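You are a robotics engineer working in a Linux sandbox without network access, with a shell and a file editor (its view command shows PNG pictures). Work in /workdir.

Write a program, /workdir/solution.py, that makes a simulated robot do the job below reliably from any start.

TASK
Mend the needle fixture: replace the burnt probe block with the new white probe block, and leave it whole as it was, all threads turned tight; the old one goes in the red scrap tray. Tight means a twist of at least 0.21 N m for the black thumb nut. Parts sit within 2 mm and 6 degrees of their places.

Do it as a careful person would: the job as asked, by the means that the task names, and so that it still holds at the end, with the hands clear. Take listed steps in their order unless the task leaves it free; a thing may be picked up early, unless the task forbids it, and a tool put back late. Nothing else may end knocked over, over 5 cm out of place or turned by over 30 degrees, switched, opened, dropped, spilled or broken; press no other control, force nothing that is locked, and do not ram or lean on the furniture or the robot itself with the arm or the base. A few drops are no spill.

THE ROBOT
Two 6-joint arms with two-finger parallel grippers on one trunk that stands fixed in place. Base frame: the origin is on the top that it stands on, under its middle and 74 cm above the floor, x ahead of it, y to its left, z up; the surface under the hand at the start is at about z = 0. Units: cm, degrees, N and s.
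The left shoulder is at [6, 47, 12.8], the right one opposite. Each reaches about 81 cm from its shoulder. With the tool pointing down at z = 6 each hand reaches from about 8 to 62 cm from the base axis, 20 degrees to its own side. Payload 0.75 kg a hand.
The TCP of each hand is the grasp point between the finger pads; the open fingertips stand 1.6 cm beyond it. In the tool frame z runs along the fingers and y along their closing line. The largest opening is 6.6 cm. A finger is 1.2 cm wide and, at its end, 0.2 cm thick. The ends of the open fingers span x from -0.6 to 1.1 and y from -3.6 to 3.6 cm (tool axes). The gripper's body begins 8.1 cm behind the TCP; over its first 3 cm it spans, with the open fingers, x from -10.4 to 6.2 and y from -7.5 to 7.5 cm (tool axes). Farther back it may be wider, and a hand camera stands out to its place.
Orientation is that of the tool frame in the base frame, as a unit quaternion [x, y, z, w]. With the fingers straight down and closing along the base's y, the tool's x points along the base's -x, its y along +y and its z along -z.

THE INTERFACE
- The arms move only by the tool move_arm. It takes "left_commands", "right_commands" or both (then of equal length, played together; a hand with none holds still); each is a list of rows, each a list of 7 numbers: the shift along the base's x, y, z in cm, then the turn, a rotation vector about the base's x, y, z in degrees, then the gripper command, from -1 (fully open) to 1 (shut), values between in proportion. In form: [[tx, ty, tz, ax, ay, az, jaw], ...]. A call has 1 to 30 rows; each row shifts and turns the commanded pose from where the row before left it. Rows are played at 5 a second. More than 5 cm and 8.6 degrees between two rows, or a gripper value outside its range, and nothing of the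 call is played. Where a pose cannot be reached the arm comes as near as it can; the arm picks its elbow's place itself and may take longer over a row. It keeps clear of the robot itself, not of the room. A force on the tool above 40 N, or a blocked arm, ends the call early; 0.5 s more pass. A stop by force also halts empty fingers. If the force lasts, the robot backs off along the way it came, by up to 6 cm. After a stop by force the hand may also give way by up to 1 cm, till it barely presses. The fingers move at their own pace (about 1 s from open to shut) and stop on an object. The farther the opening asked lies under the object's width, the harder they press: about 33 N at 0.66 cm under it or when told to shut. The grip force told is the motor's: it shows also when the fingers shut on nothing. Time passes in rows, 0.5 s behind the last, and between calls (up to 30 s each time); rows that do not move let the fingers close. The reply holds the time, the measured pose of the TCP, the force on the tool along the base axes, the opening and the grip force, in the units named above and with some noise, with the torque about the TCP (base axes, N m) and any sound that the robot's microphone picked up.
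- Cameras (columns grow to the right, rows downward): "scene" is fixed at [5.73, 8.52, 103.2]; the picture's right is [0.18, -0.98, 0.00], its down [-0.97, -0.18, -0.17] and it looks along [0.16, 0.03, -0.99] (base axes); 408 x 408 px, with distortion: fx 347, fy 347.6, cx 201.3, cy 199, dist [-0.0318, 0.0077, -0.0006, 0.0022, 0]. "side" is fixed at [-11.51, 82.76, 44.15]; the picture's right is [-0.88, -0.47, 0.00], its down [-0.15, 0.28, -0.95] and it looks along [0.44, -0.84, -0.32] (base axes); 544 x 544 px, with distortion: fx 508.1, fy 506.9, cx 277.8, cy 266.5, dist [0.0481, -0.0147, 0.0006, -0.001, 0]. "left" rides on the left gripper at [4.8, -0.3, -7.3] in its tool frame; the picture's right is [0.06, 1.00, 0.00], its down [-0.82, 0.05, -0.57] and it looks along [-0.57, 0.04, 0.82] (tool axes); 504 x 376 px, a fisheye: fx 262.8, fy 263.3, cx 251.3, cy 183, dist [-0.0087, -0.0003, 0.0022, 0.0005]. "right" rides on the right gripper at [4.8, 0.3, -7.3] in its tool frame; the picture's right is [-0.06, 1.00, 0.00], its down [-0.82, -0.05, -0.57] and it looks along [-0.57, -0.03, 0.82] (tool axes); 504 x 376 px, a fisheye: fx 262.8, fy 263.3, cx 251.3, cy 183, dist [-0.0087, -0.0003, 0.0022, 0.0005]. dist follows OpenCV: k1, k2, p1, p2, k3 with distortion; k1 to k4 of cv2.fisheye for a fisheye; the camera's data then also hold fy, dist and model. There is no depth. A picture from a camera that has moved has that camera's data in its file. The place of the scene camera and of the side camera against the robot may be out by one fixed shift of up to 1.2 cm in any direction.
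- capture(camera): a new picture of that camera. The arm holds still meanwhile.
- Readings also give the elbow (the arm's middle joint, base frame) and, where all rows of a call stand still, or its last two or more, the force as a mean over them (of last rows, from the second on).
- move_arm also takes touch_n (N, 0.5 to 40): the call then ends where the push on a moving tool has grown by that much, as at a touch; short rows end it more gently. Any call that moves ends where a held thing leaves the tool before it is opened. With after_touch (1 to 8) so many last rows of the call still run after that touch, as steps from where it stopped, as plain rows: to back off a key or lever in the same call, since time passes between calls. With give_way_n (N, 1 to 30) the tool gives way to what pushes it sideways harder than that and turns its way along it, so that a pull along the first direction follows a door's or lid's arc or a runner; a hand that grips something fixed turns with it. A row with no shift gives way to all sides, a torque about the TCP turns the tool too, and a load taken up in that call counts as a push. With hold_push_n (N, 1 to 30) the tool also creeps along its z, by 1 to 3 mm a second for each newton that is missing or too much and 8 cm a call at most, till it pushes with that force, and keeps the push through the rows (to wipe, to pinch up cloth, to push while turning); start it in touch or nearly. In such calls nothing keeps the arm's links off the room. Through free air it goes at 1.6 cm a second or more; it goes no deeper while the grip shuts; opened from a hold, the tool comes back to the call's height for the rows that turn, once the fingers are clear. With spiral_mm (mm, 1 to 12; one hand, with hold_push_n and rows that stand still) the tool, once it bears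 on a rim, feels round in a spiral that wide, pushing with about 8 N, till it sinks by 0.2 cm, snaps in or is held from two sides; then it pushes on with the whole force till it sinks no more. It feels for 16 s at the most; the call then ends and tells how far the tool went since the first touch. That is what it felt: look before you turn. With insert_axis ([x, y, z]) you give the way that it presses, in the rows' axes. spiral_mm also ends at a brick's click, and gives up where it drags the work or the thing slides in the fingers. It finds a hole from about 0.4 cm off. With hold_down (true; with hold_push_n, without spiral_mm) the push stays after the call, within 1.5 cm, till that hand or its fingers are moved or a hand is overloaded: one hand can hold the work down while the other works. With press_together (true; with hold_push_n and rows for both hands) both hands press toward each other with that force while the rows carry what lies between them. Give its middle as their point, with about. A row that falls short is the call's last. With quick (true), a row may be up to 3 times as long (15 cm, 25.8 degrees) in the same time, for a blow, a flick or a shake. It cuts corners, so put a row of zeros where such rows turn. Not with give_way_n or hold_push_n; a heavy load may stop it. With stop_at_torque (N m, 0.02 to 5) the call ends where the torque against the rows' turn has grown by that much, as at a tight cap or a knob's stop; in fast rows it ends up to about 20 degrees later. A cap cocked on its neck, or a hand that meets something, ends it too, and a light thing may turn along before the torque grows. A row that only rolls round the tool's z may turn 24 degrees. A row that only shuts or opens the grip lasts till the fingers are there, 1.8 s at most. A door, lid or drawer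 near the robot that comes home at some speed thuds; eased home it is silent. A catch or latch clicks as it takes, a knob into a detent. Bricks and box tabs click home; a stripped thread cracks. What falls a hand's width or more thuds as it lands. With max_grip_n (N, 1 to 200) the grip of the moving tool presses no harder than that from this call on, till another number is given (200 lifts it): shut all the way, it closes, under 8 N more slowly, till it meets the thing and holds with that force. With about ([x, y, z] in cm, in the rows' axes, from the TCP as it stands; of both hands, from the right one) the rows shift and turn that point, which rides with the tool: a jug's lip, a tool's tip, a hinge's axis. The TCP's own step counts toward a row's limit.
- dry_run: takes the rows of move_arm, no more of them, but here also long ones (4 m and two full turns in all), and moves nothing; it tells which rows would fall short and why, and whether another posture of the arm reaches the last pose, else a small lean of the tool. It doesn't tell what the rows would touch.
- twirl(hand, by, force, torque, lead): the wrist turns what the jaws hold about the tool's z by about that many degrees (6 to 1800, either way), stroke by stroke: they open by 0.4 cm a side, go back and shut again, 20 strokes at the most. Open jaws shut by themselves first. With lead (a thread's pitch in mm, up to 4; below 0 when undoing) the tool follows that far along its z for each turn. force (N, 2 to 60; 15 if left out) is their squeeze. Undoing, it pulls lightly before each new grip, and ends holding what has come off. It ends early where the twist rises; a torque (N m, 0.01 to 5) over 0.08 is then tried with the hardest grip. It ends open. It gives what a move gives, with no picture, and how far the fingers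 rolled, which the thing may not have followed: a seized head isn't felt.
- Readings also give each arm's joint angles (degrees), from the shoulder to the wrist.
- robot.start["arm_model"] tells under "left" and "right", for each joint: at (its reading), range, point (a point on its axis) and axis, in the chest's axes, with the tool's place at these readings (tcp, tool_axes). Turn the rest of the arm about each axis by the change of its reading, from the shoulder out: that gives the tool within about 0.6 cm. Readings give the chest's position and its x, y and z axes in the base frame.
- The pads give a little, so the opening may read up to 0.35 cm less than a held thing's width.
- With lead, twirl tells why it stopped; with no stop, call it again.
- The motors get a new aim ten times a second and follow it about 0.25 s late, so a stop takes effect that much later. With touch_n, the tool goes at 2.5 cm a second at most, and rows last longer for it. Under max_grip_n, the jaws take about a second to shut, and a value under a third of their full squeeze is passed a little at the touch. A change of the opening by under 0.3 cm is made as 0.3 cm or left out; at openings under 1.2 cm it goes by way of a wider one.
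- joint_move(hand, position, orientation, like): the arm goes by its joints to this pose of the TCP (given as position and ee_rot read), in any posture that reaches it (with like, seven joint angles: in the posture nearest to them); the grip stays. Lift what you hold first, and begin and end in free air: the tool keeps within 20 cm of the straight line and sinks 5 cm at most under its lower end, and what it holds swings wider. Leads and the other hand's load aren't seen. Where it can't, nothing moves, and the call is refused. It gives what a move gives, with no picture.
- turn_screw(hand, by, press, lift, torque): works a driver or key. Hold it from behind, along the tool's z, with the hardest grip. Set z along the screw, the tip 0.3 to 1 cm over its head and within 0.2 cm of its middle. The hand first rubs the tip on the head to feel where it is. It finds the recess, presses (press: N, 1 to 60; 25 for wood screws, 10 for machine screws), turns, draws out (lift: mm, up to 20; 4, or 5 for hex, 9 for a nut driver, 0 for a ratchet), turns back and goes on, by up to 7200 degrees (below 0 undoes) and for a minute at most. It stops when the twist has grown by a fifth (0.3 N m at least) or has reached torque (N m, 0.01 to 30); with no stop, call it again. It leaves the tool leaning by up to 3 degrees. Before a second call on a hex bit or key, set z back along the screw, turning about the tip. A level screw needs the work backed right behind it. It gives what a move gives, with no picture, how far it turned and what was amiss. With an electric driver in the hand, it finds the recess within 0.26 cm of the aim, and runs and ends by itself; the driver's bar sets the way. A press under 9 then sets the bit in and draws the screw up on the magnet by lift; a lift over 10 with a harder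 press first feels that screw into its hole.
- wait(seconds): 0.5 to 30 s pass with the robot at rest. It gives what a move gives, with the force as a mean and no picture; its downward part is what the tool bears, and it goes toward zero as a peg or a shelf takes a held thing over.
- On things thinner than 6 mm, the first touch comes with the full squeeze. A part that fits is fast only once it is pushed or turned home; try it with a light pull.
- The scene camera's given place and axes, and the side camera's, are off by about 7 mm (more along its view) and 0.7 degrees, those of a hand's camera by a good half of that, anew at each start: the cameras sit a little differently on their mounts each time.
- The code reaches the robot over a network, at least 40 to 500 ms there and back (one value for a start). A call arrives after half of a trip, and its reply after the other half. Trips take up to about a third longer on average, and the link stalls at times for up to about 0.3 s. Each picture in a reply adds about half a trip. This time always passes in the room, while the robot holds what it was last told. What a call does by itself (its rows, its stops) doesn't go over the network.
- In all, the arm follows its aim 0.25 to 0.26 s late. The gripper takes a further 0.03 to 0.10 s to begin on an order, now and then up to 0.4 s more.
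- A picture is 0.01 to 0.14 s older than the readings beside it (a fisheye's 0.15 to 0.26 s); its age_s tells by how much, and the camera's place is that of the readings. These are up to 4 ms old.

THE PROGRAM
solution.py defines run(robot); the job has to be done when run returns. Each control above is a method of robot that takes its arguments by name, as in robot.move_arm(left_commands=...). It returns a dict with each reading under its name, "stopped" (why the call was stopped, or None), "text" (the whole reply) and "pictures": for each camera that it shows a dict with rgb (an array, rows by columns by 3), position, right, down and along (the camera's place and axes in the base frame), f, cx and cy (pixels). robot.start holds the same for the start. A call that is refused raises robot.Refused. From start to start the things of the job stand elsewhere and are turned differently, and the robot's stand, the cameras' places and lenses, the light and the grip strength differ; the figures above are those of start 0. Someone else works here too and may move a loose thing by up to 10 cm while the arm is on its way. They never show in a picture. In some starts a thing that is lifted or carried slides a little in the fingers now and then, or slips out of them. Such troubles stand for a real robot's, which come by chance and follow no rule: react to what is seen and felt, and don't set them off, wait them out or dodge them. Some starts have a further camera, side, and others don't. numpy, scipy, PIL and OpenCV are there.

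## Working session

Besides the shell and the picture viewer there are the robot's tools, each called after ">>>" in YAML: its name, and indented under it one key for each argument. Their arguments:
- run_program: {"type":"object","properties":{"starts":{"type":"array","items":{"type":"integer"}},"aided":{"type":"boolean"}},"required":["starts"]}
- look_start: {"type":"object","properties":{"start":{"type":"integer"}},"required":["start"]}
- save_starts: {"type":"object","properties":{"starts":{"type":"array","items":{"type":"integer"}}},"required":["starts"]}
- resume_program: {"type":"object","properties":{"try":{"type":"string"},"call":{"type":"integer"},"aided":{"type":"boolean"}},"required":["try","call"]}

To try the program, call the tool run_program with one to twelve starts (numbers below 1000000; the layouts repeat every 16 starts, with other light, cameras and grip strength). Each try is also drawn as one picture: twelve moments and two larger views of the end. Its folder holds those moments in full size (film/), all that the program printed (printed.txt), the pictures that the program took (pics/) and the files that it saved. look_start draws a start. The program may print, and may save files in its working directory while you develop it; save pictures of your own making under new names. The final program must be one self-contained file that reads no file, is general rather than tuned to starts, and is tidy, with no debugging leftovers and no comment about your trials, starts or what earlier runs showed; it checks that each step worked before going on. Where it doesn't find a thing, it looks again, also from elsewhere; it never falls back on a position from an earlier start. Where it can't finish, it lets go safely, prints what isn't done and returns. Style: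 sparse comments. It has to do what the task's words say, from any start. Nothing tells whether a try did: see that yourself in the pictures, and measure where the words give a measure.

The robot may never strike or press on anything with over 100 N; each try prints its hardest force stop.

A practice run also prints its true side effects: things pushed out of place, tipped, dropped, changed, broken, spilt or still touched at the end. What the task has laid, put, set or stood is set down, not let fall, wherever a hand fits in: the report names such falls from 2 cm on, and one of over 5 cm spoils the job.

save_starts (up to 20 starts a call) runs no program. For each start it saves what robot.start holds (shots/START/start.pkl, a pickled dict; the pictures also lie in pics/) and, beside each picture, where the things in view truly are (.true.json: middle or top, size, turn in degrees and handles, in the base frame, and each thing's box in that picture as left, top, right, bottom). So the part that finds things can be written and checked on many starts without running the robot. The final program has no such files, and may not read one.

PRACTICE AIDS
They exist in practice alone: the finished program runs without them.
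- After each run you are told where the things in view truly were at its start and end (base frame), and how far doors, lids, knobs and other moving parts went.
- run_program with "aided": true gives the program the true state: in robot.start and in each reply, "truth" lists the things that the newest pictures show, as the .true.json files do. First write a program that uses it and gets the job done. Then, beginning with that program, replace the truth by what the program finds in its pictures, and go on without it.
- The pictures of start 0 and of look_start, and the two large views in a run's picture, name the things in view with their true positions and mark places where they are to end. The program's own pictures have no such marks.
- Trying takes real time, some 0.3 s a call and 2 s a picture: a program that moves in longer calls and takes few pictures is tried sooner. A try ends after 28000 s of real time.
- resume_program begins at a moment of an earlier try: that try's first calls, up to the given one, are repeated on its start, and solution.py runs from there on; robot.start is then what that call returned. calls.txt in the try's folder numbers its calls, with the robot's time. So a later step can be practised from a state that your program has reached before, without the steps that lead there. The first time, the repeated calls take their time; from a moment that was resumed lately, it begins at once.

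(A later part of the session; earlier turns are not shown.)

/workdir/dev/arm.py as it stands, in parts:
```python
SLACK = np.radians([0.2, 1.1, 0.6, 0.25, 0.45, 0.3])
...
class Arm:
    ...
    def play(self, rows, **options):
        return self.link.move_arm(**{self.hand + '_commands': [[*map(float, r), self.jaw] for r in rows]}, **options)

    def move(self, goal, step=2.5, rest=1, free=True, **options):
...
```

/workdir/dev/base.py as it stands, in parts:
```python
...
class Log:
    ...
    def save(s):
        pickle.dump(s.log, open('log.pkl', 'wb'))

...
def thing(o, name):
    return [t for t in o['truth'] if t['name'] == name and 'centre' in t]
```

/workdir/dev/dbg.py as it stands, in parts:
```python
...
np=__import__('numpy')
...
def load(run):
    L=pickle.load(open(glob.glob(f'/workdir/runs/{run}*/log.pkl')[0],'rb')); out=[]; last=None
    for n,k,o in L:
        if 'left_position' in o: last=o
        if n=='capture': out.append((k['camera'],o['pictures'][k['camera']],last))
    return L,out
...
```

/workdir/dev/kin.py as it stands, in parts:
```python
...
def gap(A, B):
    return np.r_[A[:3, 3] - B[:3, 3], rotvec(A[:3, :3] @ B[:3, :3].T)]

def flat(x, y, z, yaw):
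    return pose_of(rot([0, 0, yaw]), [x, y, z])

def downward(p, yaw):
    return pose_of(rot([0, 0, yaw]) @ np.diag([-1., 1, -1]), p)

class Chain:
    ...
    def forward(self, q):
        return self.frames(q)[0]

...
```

```bash
cd /workdir && cat dev/arm.py dev/e3.py dev/dbg.py
```

```text
SLACK = np.radians([0.2, 1.1, 0.6, 0.25, 0.45, 0.3])
FINE = np.radians([0.03, 0.05, 0.08, 0.15, 0.2, 0.2])
OPENING = 6.6


def read_pose(reply, hand):
    return pose_of(Rot.from_quat(reply[hand + '_ee_rot']).as_matrix(), reply[hand + '_position'])


class Arm:
    def __init__(self, link, hand):
        self.link, self.hand = link, hand
        self.chain = Chain(link.start, hand)
        self.bias = np.zeros(6)
        self.aim = self.joints
        self.lead, self.way = np.zeros(6), np.zeros(6)
        self.jaw = -1.0
        self.mount = self.given_mount = inv(read_pose(link.start, hand)) @ View(link.start['pictures'][hand]).given
        self.cov = None

    @property
    def joints(self):
        seed = np.radians(self.link.last[self.hand + '_joint angles'])[self.chain.keep]
        return self.chain.solve(read_pose(self.link.last, self.hand), seed)

    @property
    def pose(self):
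        return self.chain.forward(self.joints + self.bias)

    @property
    def width(self):
        return self.link.last[self.hand + '_width']

    def play(self, rows, **options):
        return self.link.move_arm(**{self.hand + '_commands': [[*map(float, r), self.jaw] for r in rows]}, **options)

    def move(self, goal, step=2.5, rest=1, free=True, **options):
        q = self.joints
        here = self.chain.forward(q + self.bias)
        g = gap(goal, here)
        n = max(1, int(np.ceil(max(np.linalg.norm(g[:3]) / step, np.degrees(np.linalg.norm(g[3:])) / 6))))
        rows, aim, way = [], self.aim, self.way
        for k in range(1, n + 1):
            T = pose_of(rot(g[3:] * k / n) @ here[:3, :3], here[:3, 3] + g[:3] * k / n)
            nxt = self.chain.solve(T, q + self.bias) - self.bias
            way = np.where(np.abs(nxt - q) * n > FINE, np.sign(nxt - q), way)
            q = nxt
            new = q + self.lead + way * SLACK
            d = gap(self.chain.forward(new), self.chain.forward(aim))
            d[3:] = np.degrees(d[3:])
            m = int(max(np.linalg.norm(d[:3]) / 4.9, np.linalg.norm(d[3:]) / 8.5)) + 1
            rows += [d / m] * m
            aim = new
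        rows += [np.zeros(6)] * rest
        for i in range(0, len(rows), 30):
            reply = self.play(rows[i:i + 30], **options)
            if reply['stopped'] or 'out of reach' in reply['text']:
                print('STOP', self.hand, reply['stopped'], reply['text'][-400:])
                self.resync()
                return reply
        self.aim, self.way = aim, way
        if free:
            self.lead = aim - self.joints - way * SLACK
        return reply

    def resync(self):
        self.aim, self.way = self.joints + self.lead, np.zeros(6)

    def settle(self, goal, tol=0.08, tries=8, rise=0.2, lean=0.7):
        for k in range(tries):
            self.move(goal)
            e = gap(goal, self.pose)
            if np.hypot(*e[:2]) < tol and abs(e[2]) < rise and np.degrees(np.linalg.norm(e[3:])) < lean:
                break
        return k + 1

    def grip(self, width, **options):
        self.jaw = float(np.clip(1 - 2 * width / OPENING, -1, 1))
        return self.play([np.zeros(6)] * 2, **options)

    def view(self):
        return View(self.link.capture(camera=self.hand)['pictures'][self.hand])

    def calibrate(self, view):
        T0, shape = inv(self.given_mount), finger_shape(self.width)
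        sigma = np.r_[[0.35] * 3, [np.radians(0.25)] * 3]
        starts = [s for dz in (-0.5, 0, 0.5) for s in best_shifts(view, shape, T0 @ flat(0, 0, dz, 0), reach=24, keep=1)]
        f = max((fit(view, shape, T0, sigma, pivot=self.given_mount[:3, 3], start=s) for s in starts), key=lambda f: f.count)
        self.mount = inv(f.pose)
        return f

    def learn(self, seen, fixture):
        q = self.joints
        if self.cov is None:
            J = self.chain.jacobian(q)[1][:3]
            self.cov = np.diag(np.square(np.r_[np.zeros(6), 1.5, 1.5, np.radians(2)]))
            self.cov[:6, :6] = np.linalg.inv(np.diag(np.radians([1.5, 1.2, 1.5, 3, 3, 4]) ** -2.0) + J.T @ J / 0.6 ** 2)
            self.anchor = np.array([*fixture[:2, 3], yaw_of(fixture)])
        T, J = self.chain.jacobian(q + self.bias)
        measured = flat(*self.anchor[:2], 0, self.anchor[2]) @ inv(seen) @ inv(self.mount)
        arm = T[:3, 3] - [*self.anchor[:2], 0]
        H = np.c_[J, -np.r_[X, 0, 0, 0], -np.r_[Y, 0, 0, 0], -np.r_[np.cross(Z, arm), Z]]
        noise = np.diag(np.square(np.r_[[0.12] * 3, np.radians([0.3] * 3)]))
        K = self.cov @ H.T @ np.linalg.inv(H @ self.cov @ H.T + noise)
        e = gap(measured, T)
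        d = K @ e
        self.cov = self.cov - K @ H @ self.cov
        self.bias, self.anchor = self.bias + d[:6], self.anchor + d[6:]
        return e

    def look(self, shape, guess, sigma, reach=20, others=()):
        view = self.view()
        eye = self.pose @ self.mount
        mask = finger_mask(view, inv(self.mount), self.width)
        f = locate(view, shape, inv(eye) @ guess, sigma, mask, others, reach)
        return f


def yaw_of(T):
    return np.arctan2(T[1, 0], T[0, 0])
np.set_printoptions(precision=2, suppress=True, linewidth=200)
def dg(g):
    return np.r_[g[:3], np.degrees(g[3:])]
def see(a, shape, F, first=False):
    f = a.look(shape, F, [2, 2, 2, .08, .08, .08] if first else [.5, .5, .5, .02, .02, .02], 45 if first else 14)
    e = a.learn(f.pose, F)
    N = a.pose @ a.mount @ f.pose
    print('see', f.count, round(f.share, 2), 'innov', dg(e), 'F', N[:3, 3], np.degrees(rotvec(N[:3, :3])))
    return N
def say(tag, a, F):
    o = a.link.last; h = a.hand; P = inv(F) @ a.pose
    print(tag, o['time_s'], 'tcp', P[:3, 3], 'z', np.degrees(P[:2, 2]), 'F', o[h + '_contact_force'], o[h + '_ft_torque'], 'w', o[h + '_width'], o[h + '_gripper_force'], o['stopped'], [l for l in o['text'].split('\n') if not l.startswith(('left_', 'right_', 'chest', 'time_s', 'left joints', 'right joints'))])
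def run(robot):
    r = Log(robot)
    try:
        fx = thing(robot.start, 'green guide plate')[0]; F = flat(*fx['centre'][:2], 0, np.radians(fx['yaw']))
        L, R = Arm(r, 'left'), Arm(r, 'right')
        for a in (L, R):
            f = a.calibrate(View(robot.start['pictures'][a.hand])); print('cal', f.count, f.share)
        R.move(downward([27, -34, 18], np.radians(30)))
        a = L; sh = fixture_shape(True, (-1, 1))
        a.move(F @ downward([-7, 0, 16], 0)); F = see(a, sh, F, True)
        a.move(F @ downward([-8.8, 0, 12], 0)); F = see(a, sh, F)
        rng = np.random.default_rng(0)
        for k in range(14):
            goal = F @ downward([-8.8, 0, 11] + rng.normal(0, 1, 3) * (0.3 if k % 2 else 1) * [1, 1, .3], 0)
            es = []
            for i in range(6):
                a.move(goal); a.link.last['dbg'] = (a.aim, a.joints, a.way, a.chain.solve(goal, a.joints) - a.bias)
                e = dg(gap(goal, a.pose)); es.append('%.2f/%.2f/%.1f' % (np.hypot(*e[:2]), e[2], np.linalg.norm(e[3:])))
            print('settle', *es)
        a.grip(4.4)
        for z in (10, 8.6, 7.6):
            n = a.settle(F @ downward([-8.8, 0, z], 0), tries=4); F = see(a, sh, F); say(f'at {n}', a, F)
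        a.grip(0, max_grip_n=20); say('grip', a, F); a.view()
        for k in range(4):
            o = r.twirl(hand='left', by=-720 if False else 720 * SIGN, force=25, lead=-1.0); a.resync(); say('twirl', a, F); print([(t['centre'], t['yaw'], t['tilt']) for t in thing(o, 'black thumb nut')]); a.view()
            if 'holding' in o['text'] or 'come off' in o['text']: break
    finally:
        r.save()
SIGN = -1
import cv2,sys,glob,json,os
np=__import__('numpy')
for _f in ('base','kin','vis'): exec(open(f'/workdir/dev/{_f}.py').read())
np.set_printoptions(precision=2,suppress=True,linewidth=200)
def reading(o, h):
    return pose_of(Rot.from_quat(o[h + '_ee_rot']).as_matrix(), o[h + '_position'])
def load(run):
    L=pickle.load(open(glob.glob(f'/workdir/runs/{run}*/log.pkl')[0],'rb')); out=[]; last=None
    for n,k,o in L:
        if 'left_position' in o: last=o
        if n=='capture': out.append((k['camera'],o['pictures'][k['camera']],last))
    return L,out
def draw(view,items,f=3,crop=None,g=.8,mask=None):
    im=((view.rgb[...,::-1]/255)**g*255).astype(np.uint8)
    im=cv2.resize(im,None,fx=f,fy=f,interpolation=cv2.INTER_CUBIC)
    if mask is not None:
        cs,_=cv2.findContours(cv2.resize(mask,None,fx=f,fy=f),cv2.RETR_LIST,cv2.CHAIN_APPROX_NONE); cv2.drawContours(im,cs,-1,(255,255,0),1)
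    for shape,T,*rest in items:
        E,uv,n=seen_edges(view,shape,T,*rest)
        if not len(E): continue
        off,st=find_steps(view,E,uv,n,2)
        for p,o,s in zip(uv,off,st):
            q=((p+.5)*f-.5)
            cv2.circle(im,(int(q[0]*16),int(q[1]*16)),20,(255,0,255) if abs(o)<1 and s>3 else (0,0,255),-1,cv2.LINE_AA,4)
    if crop: im=im[int(crop[1]*f):int(crop[3]*f),int(crop[0]*f):int(crop[2]*f)]
    return im
def grid(ims,n):
    h=max(i.shape[0] for i in ims); w=max(i.shape[1] for i in ims)
    ims=[cv2.copyMakeBorder(i,0,h-i.shape[0],0,w-i.shape[1],0) for i in ims]
    ims+= [0*ims[0]]*(-len(ims)%n)
    return np.vstack([np.hstack(ims[i:i+n]) for i in range(0,len(ims),n)])
def deg(g):
    g=np.array(g,float); g[...,3:]*=57.296; return g
class Fixed(Shape):
    def __init__(s,sh):
        t=sh.table(); s.t=np.c_[t[:,:17],np.arange(len(t))]; s.boxes=sh.boxes
    def table(s): return s.t
def refine_dims(make,D,free,obs,sig,iters=4,reach=(5,3,2,2,2,2)):
    """obs: dicts with v,m,f (Fit), optional others"""
    D={k:v+(1e-3*np.sin(i*7.7+1) if k in free else 0) for i,(k,v) in enumerate(D.items())}
    for it in range(iters):
        base=Fixed(make(D)); dP=[(make({**D,k:D[k]+1e-6}).table()[:,:3]-base.t[:,:3])/1e-6 for k in free]
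        H=np.eye(len(free))*1e-1; b=np.zeros(len(free)); res=[]
        for o in obs:
            oth=o.get('others',())
            o['f']=fit(o['v'],base,o['f'].pose,sig,o['m'],oth,reaches=(3,2)); T=o['f'].pose
            E,uv,n=seen_edges(o['v'],base,T,o['m'],oth)
            if len(E)<8: continue
            off,st=find_steps(o['v'],E,uv,n,reach[it]); i=E[:,17].astype(int)
            w=E[:,16]*np.clip((st-2)/6,0,1)/(1+(off/(reach[it]*.35))**2)**2
            J=edge_slopes(o['v'],T,E[:,:3],n,np.zeros(3)); JD=np.stack([(J[:,:3]*d[i]).sum(1) for d in dP],1)
            A=J.T@(w[:,None]*J)+np.diag(1/np.square(sig)); B=JD.T@(w[:,None]*J); Ai=np.linalg.inv(A)
            H+=JD.T@(w[:,None]*JD)-B@Ai@B.T; b+=JD.T@(w*off)-B@Ai@(J.T@(w*off)); res+=list(off[st>3])
        d=np.linalg.solve(H,b)
        for k,x in zip(free,d): D[k]+=x
        print(it,round(np.median(np.abs(res)),3),{k:round(float(D[k]),3) for k in free})
    return D
```

View /workdir/start0/pics/000_side.png

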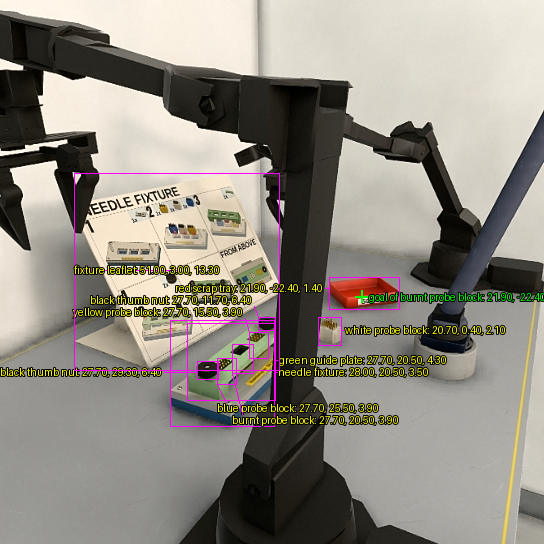

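```bash
cd /workdir && cat dev/t.py; ls runs/006_start2 runs/006_start2/pics; cat runs/006_start2/printed.txt | cut -c1-400; cat shots/2/pics/*scene*.true.json | python3 -c "
import json,sys
for t in json.load(sys.stdin): print(t)" 2>/dev/null | cut -c1-400
```

```text
exec(open('/workdir/dev/dbg.py').read())
L,caps=load('006_start2')
prev=None;n=0
for nm,k,o in L:
    if 'dbg' in o:
        aim,q,way,goal=map(np.degrees,o['dbg'])
        if prev is not None and n<44: print('' if n%6 else '*','want',goal-prev[1],'daim',aim-prev[0],'dq',q-prev[1],'lead',aim-q)
        prev=(aim,q);n+=1
cv2.imwrite('/workdir/tmp/a.png',grid([draw(View(c[1]),[],2,crop=(100,0,400,300),g=.7) for c in caps[4:7]],3))
runs/006_start2:
calls.txt
film
film.png
log.pkl
pics
printed.txt
solution.py

runs/006_start2/pics:
000_left.json
000_left.png
000_right.json
000_right.png
000_scene.json
000_scene.png
000_side.json
000_side.png
004_left.json
004_left.png
006_left.json
006_left.png
114_left.json
114_left.png
116_left.json
116_left.png
122_left.json
122_left.png
124_left.json
124_left.png
127_left.json
127_left.png
129_left.json
129_left.png
131_left.json
131_left.png
133_left.json
133_left.png
cal 193 0.9948453608247423
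cal 193 0.9948453608247423
see 587 0.96 innov [-0.5  -0.31  0.44 -3.82  2.9   1.29] F [31.72  3.66  0.05] [  0.11  -0.08 -89.98]
see 646 0.94 innov [-0.05 -0.03 -0.05  0.13  0.17 -0.18] F [31.7   3.72  0.03] [  0.03  -0.12 -90.06]
settle 0.26/0.26/0.4 0.17/-0.19/0.2 0.04/0.09/0.6 0.16/-0.01/0.5 0.16/0.03/0.6 0.49/0.02/0.8
settle 0.48/-0.04/0.9 0.33/-0.15/0.3 0.02/0.05/0.4 0.11/-0.28/0.8 0.25/0.24/1.0 0.27/-0.07/0.5
settle 0.39/0.06/0.2 0.14/0.11/0.2 0.44/0.21/0.8 0.51/-0.24/1.0 0.13/0.12/0.8 0.03/0.07/0.1
settle 0.26/-0.26/0.4 0.08/0.05/0.2 0.44/-0.17/0.6 0.29/0.16/0.6 0.24/-0.22/0.6 0.36/0.25/0.5
settle 0.18/-0.11/0.5 0.11/-0.13/0.4 0.06/0.03/0.4 0.05/0.03/0.3 0.08/0.20/0.3 0.18/-0.11/0.4
settle 0.33/0.42/0.6 0.15/-0.06/0.6 0.19/-0.09/0.8 0.08/-0.10/0.5 0.14/-0.01/0.5 0.31/-0.01/0.9
settle 0.40/0.09/0.9 0.23/-0.03/0.8 0.42/0.10/1.0 0.41/0.00/0.7 0.27/-0.09/0.5 0.39/-0.12/0.7
settle 0.36/0.14/0.3 0.43/-0.12/0.7 0.28/0.15/1.1 0.14/-0.23/0.6 0.23/0.08/0.6 0.38/-0.10/0.6
settle 0.24/-0.00/0.4 0.14/0.02/0.3 0.06/0.07/0.3 0.19/-0.17/0.2 0.45/0.02/0.5 0.16/0.04/0.5
settle 0.05/0.08/0.5 0.26/-0.09/0.9 0.35/0.22/0.5 0.36/-0.01/0.4 0.25/-0.03/0.8 0.36/0.24/1.0
settle 0.33/-0.28/0.8 0.23/0.19/0.5 0.13/-0.11/0.6 0.15/-0.14/0.5 0.38/-0.04/0.7 0.31/0.14/0.8
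settle 0.35/-0.05/0.3 0.16/0.02/0.3 0.12/0.05/0.5 0.28/0.03/0.7 0.57/-0.10/1.0 0.53/0.02/0.7
settle 0.17/-0.02/0.6 0.03/0.06/0.6 0.12/-0.09/0.4 0.10/0.18/0.3 0.15/-0.49/0.7 0.23/0.37/0.4
settle 0.13/-0.08/0.6 0.05/0.12/0.2 0.33/-0.33/0.6 0.13/0.27/0.5 0.21/-0.37/0.5 0.10/0.16/0.4
see 579 0.94 innov [-0.05 -0.03 -0.02  0.08  0.12 -0.12] F [31.7   3.75  0.02] [  0.03  -0.1  -90.16]
at 4 100.2 tcp [-8.88 -0.01 10.16] z [-0.18 -0.38] F [-3.6, 4.1, -2.1] [-0.05, -0.09, 0.02] w 4.4 0.0 None []
see 552 0.93 innov [-0.03 -0.05 -0.01 -0.01  0.06 -0.03] F [31.68  3.78  0.01] [  0.05  -0.03 -90.24]
at 1 101.5 tcp [-8.76 -0.04  8.59] z [0.03 0.41] F [0.5, -0.9, 2.3] [0.09, 0.05, 0.02] w 4.4 0.0 None []
see 524 0.92 innov [-0.05 -0.05 -0.03 -0.06 -0.06  0.02] F [31.69  3.79  0.01] [  0.     0.08 -90.38]
at 4 105.8 tcp [-9.35 -0.11  7.31] z [-1.02 -0.4 ] F [0.5, -1.3, 0.9] [-0.05, -0.04, -0.01] w 4.4 0.0 None []
grip 107.8 tcp [-9.49 -0.02  7.26] z [-1.1  -0.32] F [2.9, -1.4, 4.1] [-0.1, -0.05, 0.03] w 2.64 18.6 None []
twirl 169.8 tcp [-10.79   0.81   6.68] z [-3.92 -0.87] F [-0.2, -1.3, 1.2] [0.13, 0.03, -0.03] w 0.0 25.2 the grip shut on nothing ['fingers rolled: -193.0', 'strokes: 5', 'stopped: the grip shut on nothing']
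[([31.5, 12.0, 6.4], 36.0, 0), ([31.5, -5.6, 6.4], -90.0, 0)]
twirl 172.0 tcp [-10.8    0.8    6.66] z [-3.92 -0.88] F [-0.1, -0.2, 0.2] [0.06, 0.03, -0.02] w 0.0 25.1 the jaws are shut, and hold nothing ['fingers rolled: 0.0', 'strokes: 0', 'stopped: the jaws are shut, and hold nothing']
[([31.5, 12.0, 6.4], 36.0, 0), ([31.5, -5.6, 6.4], -90.0, 0)]
twirl 174.3 tcp [-10.81   0.79   6.64] z [-3.92 -0.88] F [0.6, 0.3, -0.6] [0.08, 0.01, -0.01] w 0.0 25.0 the jaws are shut, and hold nothing ['fingers rolled: 0.0', 'strokes: 0', 'stopped: the jaws are shut, and hold nothing']
[([31.5, 12.0, 6.4], 36.0, 0), ([31.5, -5.6, 6.4], -90.0, 0)]
twirl 176.5 tcp [-10.81   0.79   6.61] z [-3.84 -0.96] F [-0.1, -0.5, 0.4] [0.07, -0.02, 0.0] w 0.0 25.4 the jaws are shut, and hold nothing ['fingers rolled: 0.0', 'strokes: 0', 'stopped: the jaws are shut, and hold nothing']
[([31.5, 12.0, 6.4], 36.0, 0), ([31.5, -5.6, 6.4], -90.0, 0)]
time_s
things
```

```bash
cd /workdir && python3 dev/t.py; python3 - <<'E'
import json
d=json.load(open('/workdir/shots/2/pics/000_scene.true.json'))
for t in d['things']: print(t)
E
```

```text
 want [ 0.1   0.14 -0.73  0.17  0.39  0.37] daim [ 0.1   0.14 -1.93  0.67  1.29  0.37] dq [ 0.17  0.27 -1.31  0.36  0.89  0.32] lead [ 1.02  1.05 -0.56 -1.18 -0.94  1.83]
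 want [-0.07 -0.13  0.58 -0.19 -0.49  0.06] daim [-0.47 -2.33  1.79 -0.69 -1.39  0.06] dq [-0.01 -0.27  0.96 -0.43 -0.95  0.66] lead [ 0.56 -1.02  0.26 -1.44 -1.38  1.23]
 want [-0.06  0.14 -0.38  0.23  0.45 -0.6 ] daim [-0.06  2.34 -1.58  0.73  1.35 -1.2 ] dq [ 0.02  0.51 -0.97  0.49  1.05 -0.67] lead [ 0.49  0.81 -0.35 -1.2  -1.07  0.69]
 want [-0.08 -0.38  0.59 -0.25 -0.59  0.07] daim [-0.08 -2.58  1.79 -0.75 -1.49  0.06] dq [-0.01 -0.63  1.04 -0.57 -0.79 -0.29] lead [ 0.42 -1.14  0.41 -1.38 -1.78  1.04]
 want [-0.07  0.26 -0.44  0.32  0.19  0.35] daim [-0.07  2.46 -1.64  0.82  0.2   0.95] dq [-0.02  0.68 -1.03  0.47 -0.4   0.66] lead [ 0.37  0.64 -0.21 -1.03 -1.19  1.34]
* want [-0.09 -0.5   1.02 -0.15  0.23 -0.35] daim [-0.09 -2.7   2.22 -0.65  1.13 -0.95] dq [-0.09 -0.82  1.43 -0.3   1.05 -0.35] lead [ 0.37 -1.24  0.59 -1.39 -1.1   0.74]
 want [-0.    0.32 -0.41  0.14 -0.82 -0.  ] daim [-0.    2.52 -1.61  0.14 -1.72 -0.  ] dq [-0.07  0.65 -1.2   0.15 -0.64 -0.11] lead [ 0.44  0.63  0.18 -1.39 -2.18  0.84]
 want [ 0.07 -0.33  0.8  -0.   -0.18  0.11] daim [ 0.47 -2.53  2.   -0.   -0.18  0.11] dq [ 0.13 -0.36  0.95 -0.09 -0.35 -0.22] lead [ 0.78 -1.54  1.24 -1.3  -2.01  1.17]
 want [-0.06  0.03 -0.15  0.09  0.17  0.32] daim [-0.46  0.03 -1.35  0.09  0.17  0.92] dq [-0.04 -0.4  -0.07  0.12 -0.22  0.65] lead [ 0.36 -1.11 -0.04 -1.33 -1.62  1.44]
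 want [-0.02  0.43 -0.08 -0.03  0.39 -0.32] daim [-0.02  2.63 -0.08 -0.03  1.29 -0.92] dq [-0.06  0.74 -0.07 -0.05  1.06 -0.31] lead [ 0.4   0.77 -0.05 -1.32 -1.39  0.83]
 want [ 0.04 -0.31 -0.01  0.01 -0.67 -0.01] daim [ 0.44 -2.51 -0.01  0.01 -1.57 -0.01] dq [ 0.31 -0.24 -0.26 -0.01 -0.88 -0.08] lead [ 0.54 -1.5   0.2  -1.29 -2.08  0.89]
* want [-0.43  3.16 -4.18  0.03  1.41 -0.11] daim [-0.83  5.36 -4.18  0.03  2.31 -0.11] dq [-0.47  2.59 -3.19 -0.    1.16 -0.05] lead [ 0.17  1.27 -0.8  -1.27 -0.93  0.84]
 want [ 0.04  0.57 -1.    0.03  0.25 -0.05] daim [ 0.44  0.57 -1.    0.03  0.25 -0.05] dq [ 0.18  0.91 -1.32  0.01  0.42  0.14] lead [ 0.43  0.92 -0.48 -1.25 -1.1   0.64]
 want [-0.14 -0.35  0.32  0.01 -0.16 -0.2 ] daim [-0.54 -2.55  1.52  0.01 -0.17 -0.2 ] dq [-0.28 -0.53  1.04 -0.03  0.05 -0.34] lead [ 0.18 -1.09  0.01 -1.21 -1.31  0.79]
 want [ 0.14  0.19 -0.72  0.05 -0.22  0.14] daim [ 0.54  2.39 -1.92  0.05 -1.12  0.14] dq [ 0.15  0.35 -1.45  0.06 -0.66 -0.12] lead [ 0.57  0.94 -0.46 -1.23 -1.78  1.06]
 want [-0.01 -0.17  0.73 -0.02  0.44  0.27] daim [-0.01 -2.37  1.93 -0.02  1.34  0.87] dq [0.02 0.03 0.65 0.15 0.83 0.78] lead [ 0.54 -1.46  0.82 -1.4  -1.27  1.14]
 want [-0.03 -0.2   0.08 -0.17 -0.39 -0.51] daim [-0.03 -0.2   0.08 -0.17 -1.29 -1.11] dq [ 0.03 -0.17  0.17 -0.23 -0.55 -0.37] lead [ 0.48 -1.49  0.73 -1.34 -2.01  0.4 ]
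* want [-0.19 -3.87  5.32  0.06 -1.4  -0.27] daim [-0.59 -3.87  5.32  0.06 -1.4  -0.27] dq [-0.51 -4.09  5.13  0.04 -1.33 -0.76] lead [ 0.41 -1.27  0.91 -1.32 -2.07  0.89]
 want [ 0.33  0.22  0.19  0.02 -0.07  0.49] daim [ 0.73  2.42  0.19  0.02 -0.07  1.09] dq [ 0.45  0.12  0.43 -0.08 -0.25  0.83] lead [ 0.69  1.03  0.67 -1.22 -1.89  1.15]
 want [-0.12  0.1  -0.24  0.1   0.19 -0.34] daim [-0.52  0.1  -1.44  0.1   0.19 -0.94] dq [-0.28  0.39 -1.01 -0.08  0.13 -0.61] lead [ 0.45  0.73  0.25 -1.05 -1.83  0.82]
 want [ 0.16 -0.3   0.77  0.17  0.06  0.27] daim [ 0.56 -2.5   1.97  0.67  0.06  0.87] dq [ 0.24 -0.27  1.07  0.75  0.04  0.28] lead [ 0.77 -1.5   1.15 -1.12 -1.81  1.41]
 want [-0.08 -0.02 -0.29 -0.57  0.02 -0.01] daim [-0.48 -0.02 -1.49 -1.07  0.02 -0.01] dq [-0.23 -0.11 -0.6  -0.63 -0.13  0.02] lead [ 0.52 -1.41  0.26 -1.56 -1.67  1.37]
 want [ 0.15  0.09  0.3   0.06  0.15 -0.03] daim [ 0.55  2.29  1.5   0.06  0.15 -0.03] dq [ 0.65  0.23  0.59 -0.07  0.15  0.21] lead [ 0.42  0.64  1.17 -1.43 -1.67  1.12]
* want [-2.1  -2.72  4.25  0.13 -1.97 -1.84] daim [-2.5  -4.92  4.25  0.13 -1.97 -2.44] dq [-2.21 -2.73  4.06  0.06 -1.29 -2.12] lead [ 0.13 -1.54  1.36 -1.36 -2.36  0.81]
 want [ 0.11  0.02  0.18  0.08 -0.69  0.28] daim [ 0.51  0.02  0.18  0.08 -0.68  0.88] dq [ 0.01 -0.35  0.46 -0.01 -0.9   0.38] lead [ 0.62 -1.17  1.08 -1.27 -2.14  1.31]
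 want [ 0.1   0.37 -0.27  0.08  0.22 -0.1 ] daim [ 0.1   2.57 -1.47  0.08  1.12 -0.1 ] dq [ 0.02  0.37 -0.22  0.19  0.29  0.11] lead [ 0.7   1.04 -0.18 -1.38 -1.32  1.1 ]
 want [ 0.08  0.   -0.06 -0.11 -0.07 -0.21] daim [ 0.08  0.   -0.06 -0.11 -0.07 -0.81] dq [ 0.01 -0.06  0.08 -0.03 -0.16 -0.54] lead [ 0.78  1.1  -0.32 -1.46 -1.23  0.84]
 want [ 0.07  0.06 -0.14 -0.08  0.09  0.34] daim [ 0.07  0.06 -0.14 -0.08  0.09  0.94] dq [ 0.18  0.33 -0.13 -0.08  0.07  0.62] lead [ 0.67  0.82 -0.33 -1.46 -1.22  1.16]
 want [-0.11 -0.27 -0.01 -0.    0.01 -0.28] daim [-0.51 -2.47 -0.01 -0.01  0.01 -0.88] dq [-0.27 -0.41 -0.03 -0.19 -0.04 -0.71] lead [ 0.43 -1.24 -0.3  -1.28 -1.17  0.99]
* want [ 1.86  2.98 -4.86  0.19  2.09  2.13] daim [ 2.26  5.18 -4.86  0.69  2.09  2.73] dq [ 2.07  3.61 -4.96  0.63  1.79  2.56] lead [ 0.63  0.32 -0.2  -1.22 -0.87  1.16]
 want [-0.2  -0.63  0.11 -0.44  0.3  -0.43] daim [-0.6  -2.83  1.31 -0.94  0.3  -1.03] dq [-0.19 -0.61 -0.06 -0.54  0.96 -0.58] lead [ 0.22 -1.91  1.17 -1.61 -1.53  0.7 ]
 want [-0.01 -0.03  0.16  0.1  -0.66  0.14] daim [-0.01 -0.03  0.16  0.1  -1.56  0.14] dq [-0.08 -0.28  0.37 -0.12 -1.35  0.01] lead [ 0.29 -1.66  0.96 -1.39 -1.74  0.83]
 want [ 0.07  0.25 -0.2   0.22  0.69  0.13] daim [ 0.47  2.45 -1.4   0.72  1.59  0.13] dq [-0.06  0.01 -0.05  0.72  0.61 -0.13] lead [ 0.81  0.78 -0.39 -1.38 -0.76  1.09]
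 want [ 0.12  0.24 -0.16 -0.49  0.08  0.26] daim [ 0.12  0.24 -0.16 -0.99  0.08  0.86] dq [ 0.14  0.25 -0.19 -0.9   0.33  0.4 ] lead [ 0.8   0.77 -0.37 -1.48 -1.01  1.56]
 want [-0.02 -0.01  0.03  0.4  -0.25 -0.13] daim [-0.02 -0.01  0.03  0.9  -1.15 -0.13] dq [ 0.13 -0.02  0.03  0.54 -1.01  0.34] lead [ 0.65  0.78 -0.37 -1.11 -1.15  1.09]
* want [-0.92  2.27 -3.39 -0.13  1.89 -1.24] daim [-1.32  2.27 -3.39 -0.13  2.79 -1.84] dq [-1.34  2.24 -3.16  0.18  2.53 -1.68] lead [ 0.67  0.81 -0.6  -1.42 -0.89  0.93]
 want [ 0.42  0.03 -0.23 -0.31 -0.64  0.44] daim [ 0.82  0.03 -0.23 -0.81 -1.54  1.04] dq [ 0.69  0.12 -0.42 -0.82 -1.03  0.54] lead [ 0.8   0.71 -0.41 -1.41 -1.39  1.43]
 want [-0.27 -0.09  0.19  0.51  0.4  -0.1 ] daim [-0.67 -2.29  1.39  1.01  1.3  -0.1 ] dq [-0.44 -0.25  0.64  0.84  0.97  0.03] lead [ 0.58 -1.33  0.34 -1.23 -1.07  1.3 ]
 want [ 0.17  0.16 -0.45 -0.32 -0.58 -0.13] daim [ 0.57  2.36 -1.65 -0.82 -1.48 -0.13] dq [ 0.34  0.48 -0.94 -0.5  -1.08  0.02] lead [ 0.81  0.55 -0.37 -1.55 -1.46  1.14]
 want [-0.17 -0.33  0.49  0.18  0.5  -0.15] daim [-0.57 -2.53  1.69  0.68  1.4  -0.15] dq [-0.26 -0.6   0.73  0.43  0.95 -0.08] lead [ 0.5  -1.38  0.59 -1.3  -1.01  1.08]
 want [ 0.09  0.27 -0.24 -0.25 -0.45 -0.07] daim [ 0.49  2.47 -1.44 -0.75 -1.35 -0.07] dq [ 0.06  0.54 -0.89 -0.52 -0.62 -0.27] lead [ 0.93  0.55  0.04 -1.53 -1.74  1.28]
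* want [ 1.34 -1.68  2.65  0.27 -0.42  1.51] daim [ 1.34 -3.88  3.85  0.77 -0.42  1.51] dq [ 1.63 -1.88  3.23  0.48 -0.6   1.57] lead [ 0.65 -1.44  0.65 -1.23 -1.55  1.23]
 want [-0.29  0.21 -0.58 -0.21  0.19 -0.05] daim [-0.69  2.41 -1.78 -0.71  0.19 -0.05] dq [-0.59  0.2  -0.8  -0.62 -0.14 -0.1 ] lead [ 0.55  0.76 -0.32 -1.32 -1.23  1.27]
{'name': 'needle fixture', 'centre': [31.6, 3.8, 3.5], 'size': [22.0, 11.1, 7.0], 'yaw': -90.0, 'tilt': 0, 'foot_top_z': [0.0, 7.0], 'box': [90, 157, 214, 217]}
{'name': 'blue probe block', 'centre': [31.3, 8.8, 3.9], 'size': [3.6, 2.6, 4.1], 'yaw': -90.0, 'tilt': 0, 'foot_top_z': [1.8, 5.9], 'box': [115, 174, 132, 184]}
{'name': 'white probe block', 'centre': [24.2, -23.4, 2.1], 'size': [3.6, 2.6, 4.1], 'yaw': 140.0, 'tilt': 0, 'foot_top_z': [0.0, 4.1], 'box': [290, 214, 316, 241]}
{'name': 'yellow probe block', 'centre': [31.3, -1.2, 3.9], 'size': [3.6, 2.6, 4.1], 'yaw': -90.0, 'tilt': 0, 'foot_top_z': [1.8, 5.9], 'box': [171, 176, 188, 185]}
{'name': 'green guide plate', 'centre': [31.3, 3.8, 4.3], 'size': [20.0, 5.4, 2.6], 'yaw': -90.0, 'tilt': 0, 'foot_top_z': [3.0, 5.6], 'box': [94, 164, 208, 200]}
{'name': 'black thumb nut', 'centre': [31.3, 12.6, 6.4], 'size': [3.0, 3.0, 1.6], 'yaw': -90.0, 'tilt': 0, 'foot_top_z': [5.6, 7.2], 'box': [92, 167, 110, 184]}
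{'name': 'black thumb nut', 'centre': [31.3, -5.0, 6.4], 'size': [3.0, 3.0, 1.6], 'yaw': -90.0, 'tilt': 0, 'foot_top_z': [5.6, 7.2], 'box': [192, 169, 210, 187]}
{'name': 'burnt probe block', 'centre': [31.3, 3.8, 3.9], 'size': [3.6, 2.6, 4.1], 'yaw': -90.0, 'tilt': 0, 'foot_top_z': [1.8, 5.9], 'box': [143, 175, 160, 184]}
{'name': 'red scrap tray', 'top': [13.7, -6.3, 0.4], 'size': [12.0, 9.0], 'yaw': -112.0}
{'name': 'fixture leaflet', 'centre': [55.7, -12.8, 13.3], 'size': [42.0, 19.3, 26.5], 'yaw': -106.0, 'tilt': 0, 'foot_top_z': [0.0, 26.5], 'box': [129, -13, 393, 148]}
{'name': 'red scrap tray', 'centre': [13.7, -6.3, 1.4], 'size': [13.0, 10.0, 2.8], 'yaw': -112.0, 'tilt': 0, 'foot_top_z': [0.0, 2.8], 'box': [161, 243, 250, 325]}
```

```bash
cd /workdir && python3 - <<'E'
import pickle
s=pickle.load(open('shots/2/start.pkl','rb'))
print(s['text'])
print(s['arm_model']['left'])
E
```

```text
time_s: 0.0
left_position: [33.92, 10.3, 25.17]
left_ee_rot: [0.001, 1.0, 0.005, -0.004]
left_contact_force: [-0.1, -0.1, -0.6]
left_ft_torque: [-0.01, 0.01, -0.01]
left_width: 6.6
left_gripper_force: 0.0
left_joint angles: [52.7, 23.0, 0.0, 53.3, 0.0, 104.5, 52.6]
left_elbow: [16.39, 33.29, 38.12]
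right_position: [31.24, -16.76, 28.25]
right_ee_rot: [-0.001, 1.0, -0.003, -0.003]
right_contact_force: [0.7, 0.6, 0.1]
right_ft_torque: [0.0, 0.02, 0.0]
right_width: 6.6
right_gripper_force: 0.1
right_joint angles: [50.1, 8.4, 0.0, 68.8, 0.0, 103.3, 50.0]
right_elbow: [12.59, -39.11, 41.58]
chest position: [-0.0, -0.0, 12.78]
chest axes: [[1.0, -0.0002, 0.0], [0.0002, 1.0, 0.0], [0.0, 0.0, 1.0]]
{'at': [52.72, 23.04, 0.0, 53.32, 0.04, 104.46, 52.63], 'range': [[-175.0, 175.0], [-104.0, 70.0], [0.0, 0.0], [2.0, 178.0], [-175.0, 175.0], [-105.0, 126.0], [-175.0, 175.0]], 'point': [[6.0, 47.0, -4.8], [6.0, 47.0, 0.0], [6.0, 47.0, 0.0], [16.43, 33.3, 25.28], [28.2, 17.83, 29.99], [34.09, 10.1, 32.35], [33.99, 10.22, 21.88]], 'axis': [[0.0, 0.0, -1.0], [0.7957, 0.6057, 0.0], [0.0, 0.0, 0.0], [0.7957, 0.6057, 0.0], [-0.5887, 0.7732, -0.2357], [0.7958, 0.6056, -0.0007], [0.0092, -0.011, 0.9999]], 'slides': [False, False, False, False, False, False, False], 'tcp': [33.91, 10.32, 12.38], 'tool_axes': [[-1.0, 0.0009, 0.0085], [0.001, 0.9999, 0.011], [-0.0085, 0.011, -0.9999]]}
```

```bash
cd /workdir && cat > dev/e4.py <<'E'
np.set_printoptions(precision=2, suppress=True, linewidth=200)
def jstep(a, d, n=1, rest=1, tag=''):
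    rows = []
    for k in range(n):
        new = a.aim + np.radians(d) / n
        g = gap(a.chain.forward(new), a.chain.forward(a.aim)); g[3:] = np.degrees(g[3:])
        rows.append(g); a.aim = new
    o = a.play(rows + [np.zeros(6)] * rest)
    o['dbg'] = (tag, a.aim.copy(), a.joints)
def run(robot):
    r = Log(robot)
    try:
        fx = thing(robot.start, 'green guide plate')[0]; F = flat(*fx['centre'][:2], 0, np.radians(fx['yaw']))
        L, R = Arm(r, 'left'), Arm(r, 'right')
        SLACK[:] = 0
        a = L
        jstep(a, np.zeros(6), tag='zero0')
        R.move(downward([27, -34, 18], np.radians(30)))
        jstep(a, np.zeros(6), tag='zero0')
        a.move(F @ downward([-7, 0, 16], 0), free=False)
        for k in range(5): jstep(a, np.zeros(6), tag='zero')
        for j, s in ((0, .06), (2, .15), (4, .15), (1, .3), (5, .2), (3, .1)):
            for sg in (1, -1):
                for k in range(10): jstep(a, np.eye(6)[j] * s * sg, tag=f'j{j}')
        rng = np.random.default_rng(0)
        for k in range(8): jstep(a, rng.normal(0, .002, 6), tag='tiny')
    finally:
        r.save()
E
(echo "import cv2"; cat dev/base.py dev/kin.py dev/vis.py dev/parts.py dev/arm.py dev/e4.py) > solution.py
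```

```text
(no output)
```

>>> run_program:
  starts: [2]
  aided: true

```text
start 2: the program ran to its end; ended at 143 s after 137 calls; force stops 0; side effects: none; picture: runs/007_start2/film.png
truly, at the start (base frame, cm): needle fixture middle [31.6, 3.8, 3.5], turned -90.0 degrees; blue probe block middle [31.3, 8.8, 3.9], turned -90.0 degrees; white probe block middle [24.2, -23.4, 2.1], turned 140.0 degrees; yellow probe block middle [31.3, -1.2, 3.9], turned -90.0 degrees; green guide plate middle [31.3, 3.8, 4.3], turned -90.0 degrees; black thumb nut middle [31.3, 12.6, 6.4], turned -90.0 degrees; black thumb nut middle [31.3, -5.0, 6.4], turned -90.0 degrees; burnt probe block middle [31.3, 3.8, 3.9], turned -90.0 degrees; red scrap tray top [13.7, -6.3, 0.4], turned -112.0 degrees; fixture leaflet middle [55.7, -12.8, 13.3], turned -106.0 degrees; red scrap tray middle [13.7, -6.3, 1.4], turned -112.0 degrees
truly, at the end (base frame, cm): needle fixture middle [31.6, 3.8, 3.5], turned -90.0 degrees; blue probe block middle [31.3, 8.8, 3.9], turned -90.0 degrees; white probe block middle [24.2, -23.4, 2.1], turned 140.0 degrees; yellow probe block middle [31.3, -1.2, 3.9], turned -90.0 degrees; green guide plate middle [31.3, 3.8, 4.3], turned -90.0 degrees; black thumb nut middle [31.3, 12.6, 6.4], turned -90.0 degrees; black thumb nut middle [31.3, -5.0, 6.4], turned -90.0 degrees; burnt probe block middle [31.3, 3.8, 3.9], turned -90.0 degrees; red scrap tray top [13.7, -6.3, 0.4], turned -112.0 degrees; red scrap tray middle [13.7, -6.3, 1.4], turned -112.0 degrees; fixture leaflet middle [55.7, -12.8, 13.3], turned -106.0 degrees
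```

```bash
cd /workdir && cat > dev/t.py <<'E'
exec(open('/workdir/dev/dbg.py').read())
L,caps=load('007_start2')
rec=[(o['dbg'][0],np.degrees(o['dbg'][1]),np.degrees(o['dbg'][2]),o['time_s']) for nm,k,o in L if 'dbg' in o]
for t,a,q,tt in rec:
    if t.startswith(('zero','tiny')): print(t,tt,a-q)
for j in (0,2,4,1,5,3):
    idx=[i for i,r in enumerate(rec) if r[0]==f'j{j}']
    dq=np.array([rec[i][2]-rec[i-1][2] for i in idx])
    print('joint',j,'step',rec[idx[1]][1][j]-rec[idx[0]][1][j],'dq',dq[:,j],'rms others',dq.std(0))
    print('   lead',np.array([rec[i][1][j]-rec[i][2][j] for i in idx]))
E
python3 dev/t.py
```

```text
zero0 1.0 [-0.    0.03 -0.   -0.02 -0.18 -0.01]
zero0 4.7 [-0.01  0.    0.15 -0.02 -0.31 -0.02]
zero 9.5 [ 0.81 -1.64  0.77 -1.21 -1.49  0.79]
zero 10.5 [ 0.8  -1.62  0.77 -1.21 -1.51  0.78]
zero 11.6 [ 0.79 -1.61  0.77 -1.21 -1.52  0.77]
zero 12.5 [ 0.78 -1.58  0.74 -1.21 -1.52  0.77]
zero 13.6 [ 0.75 -1.59  0.77 -1.21 -1.54  0.73]
tiny 135.7 [ 0.59 -0.92  0.35 -1.6  -1.26  0.46]
tiny 136.8 [ 0.66 -0.89  0.35 -1.71 -1.27  0.54]
tiny 137.8 [ 0.66 -0.89  0.38 -1.71 -1.31  0.54]
tiny 138.8 [ 0.61 -0.85  0.39 -1.58 -1.26  0.48]
tiny 139.8 [ 0.61 -0.85  0.42 -1.58 -1.29  0.48]
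tiny 140.8 [ 0.62 -0.85  0.45 -1.58 -1.32  0.49]
tiny 141.8 [ 0.62 -0.85  0.48 -1.57 -1.36  0.49]
tiny 142.8 [ 0.61 -0.85  0.51 -1.58 -1.37  0.48]
joint 0 step 0.060000000000002274 dq [ 0.04  0.19  0.    0.01  0.18  0.02  0.02  0.09  0.01  0.02  0.    0.07  0.   -0.04 -0.06 -0.17 -0.01  0.    0.05 -0.11] rms others [0.08 0.05 0.08 0.05 0.09 0.11]
   lead [0.77 0.65 0.71 0.75 0.63 0.67 0.71 0.68 0.73 0.77 0.71 0.58 0.52 0.5  0.5  0.61 0.55 0.49 0.39 0.44]
joint 2 step 0.15000000000000568 dq [ 0.01  0.37  0.44  0.16  0.06  0.12  0.22  0.35 -0.01 -0.04  0.08  0.17  0.01 -0.05 -0.51 -0.01 -0.24 -0.43 -0.48 -0.07] rms others [0.04 0.04 0.26 0.09 0.18 0.08]
   lead [ 1.04  0.82  0.53  0.52  0.62  0.64  0.58  0.38  0.54  0.73  0.5   0.18  0.02 -0.08  0.28  0.14  0.23  0.51  0.84  0.76]
joint 4 step 0.15000000000000568 dq [-0.07  0.04 -0.01 -0.03  0.16  0.29  0.   -0.04  0.34  0.15  0.01 -0.15  0.02  0.03 -0.09  0.06 -0.83 -0.    0.01 -0.12] rms others [0.03 0.05 0.09 0.06 0.22 0.05]
   lead [-1.8  -1.69 -1.53 -1.35 -1.36 -1.5  -1.35 -1.17 -1.35 -1.36 -1.52 -1.52 -1.69 -1.86 -1.92 -2.13 -1.46 -1.6  -1.76 -1.79]
joint 1 step 0.3000000000000007 dq [ 0.07 -0.02  0.07  0.35  0.13  0.27  0.01  0.55  0.39 -0.02 -0.    0.01  0.07 -0.1   0.05 -0.06  0.01 -0.08  0.04 -0.32] rms others [0.04 0.19 0.12 0.07 0.19 0.1 ]
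   lead [-0.43 -0.12  0.12  0.07  0.24  0.26  0.55  0.3   0.21  0.53  0.24 -0.07 -0.44 -0.64 -0.99 -1.23 -1.54 -1.76 -2.1  -2.08]
joint 5 step 0.20000000000000284 dq [-0.06  0.36  0.01  0.    0.49  0.33  0.03  0.01  0.24 -0.05 -0.01  0.04  0.01 -0.04 -0.46  0.01 -0.4   0.   -0.07 -0.37] rms others [0.03 0.05 0.07 0.06 0.09 0.23]
   lead [0.85 0.69 0.88 1.08 0.78 0.66 0.83 1.02 0.98 1.23 1.04 0.8  0.59 0.43 0.68 0.47 0.68 0.47 0.35 0.52]
joint 3 step 0.1 dq [-0.02 -0.02 -0.    0.    0.   -0.    0.59  0.    0.    0.   -0.02 -0.    0.   -0.    0.   -0.   -0.25 -0.   -0.11 -0.  ] rms others [0.02 0.03 0.06 0.14 0.08 0.02]
   lead [-1.3  -1.18 -1.08 -0.99 -0.89 -0.79 -1.27 -1.17 -1.07 -0.97 -1.06 -1.16 -1.26 -1.36 -1.46 -1.56 -1.41 -1.51 -1.5  -1.6 ]
```

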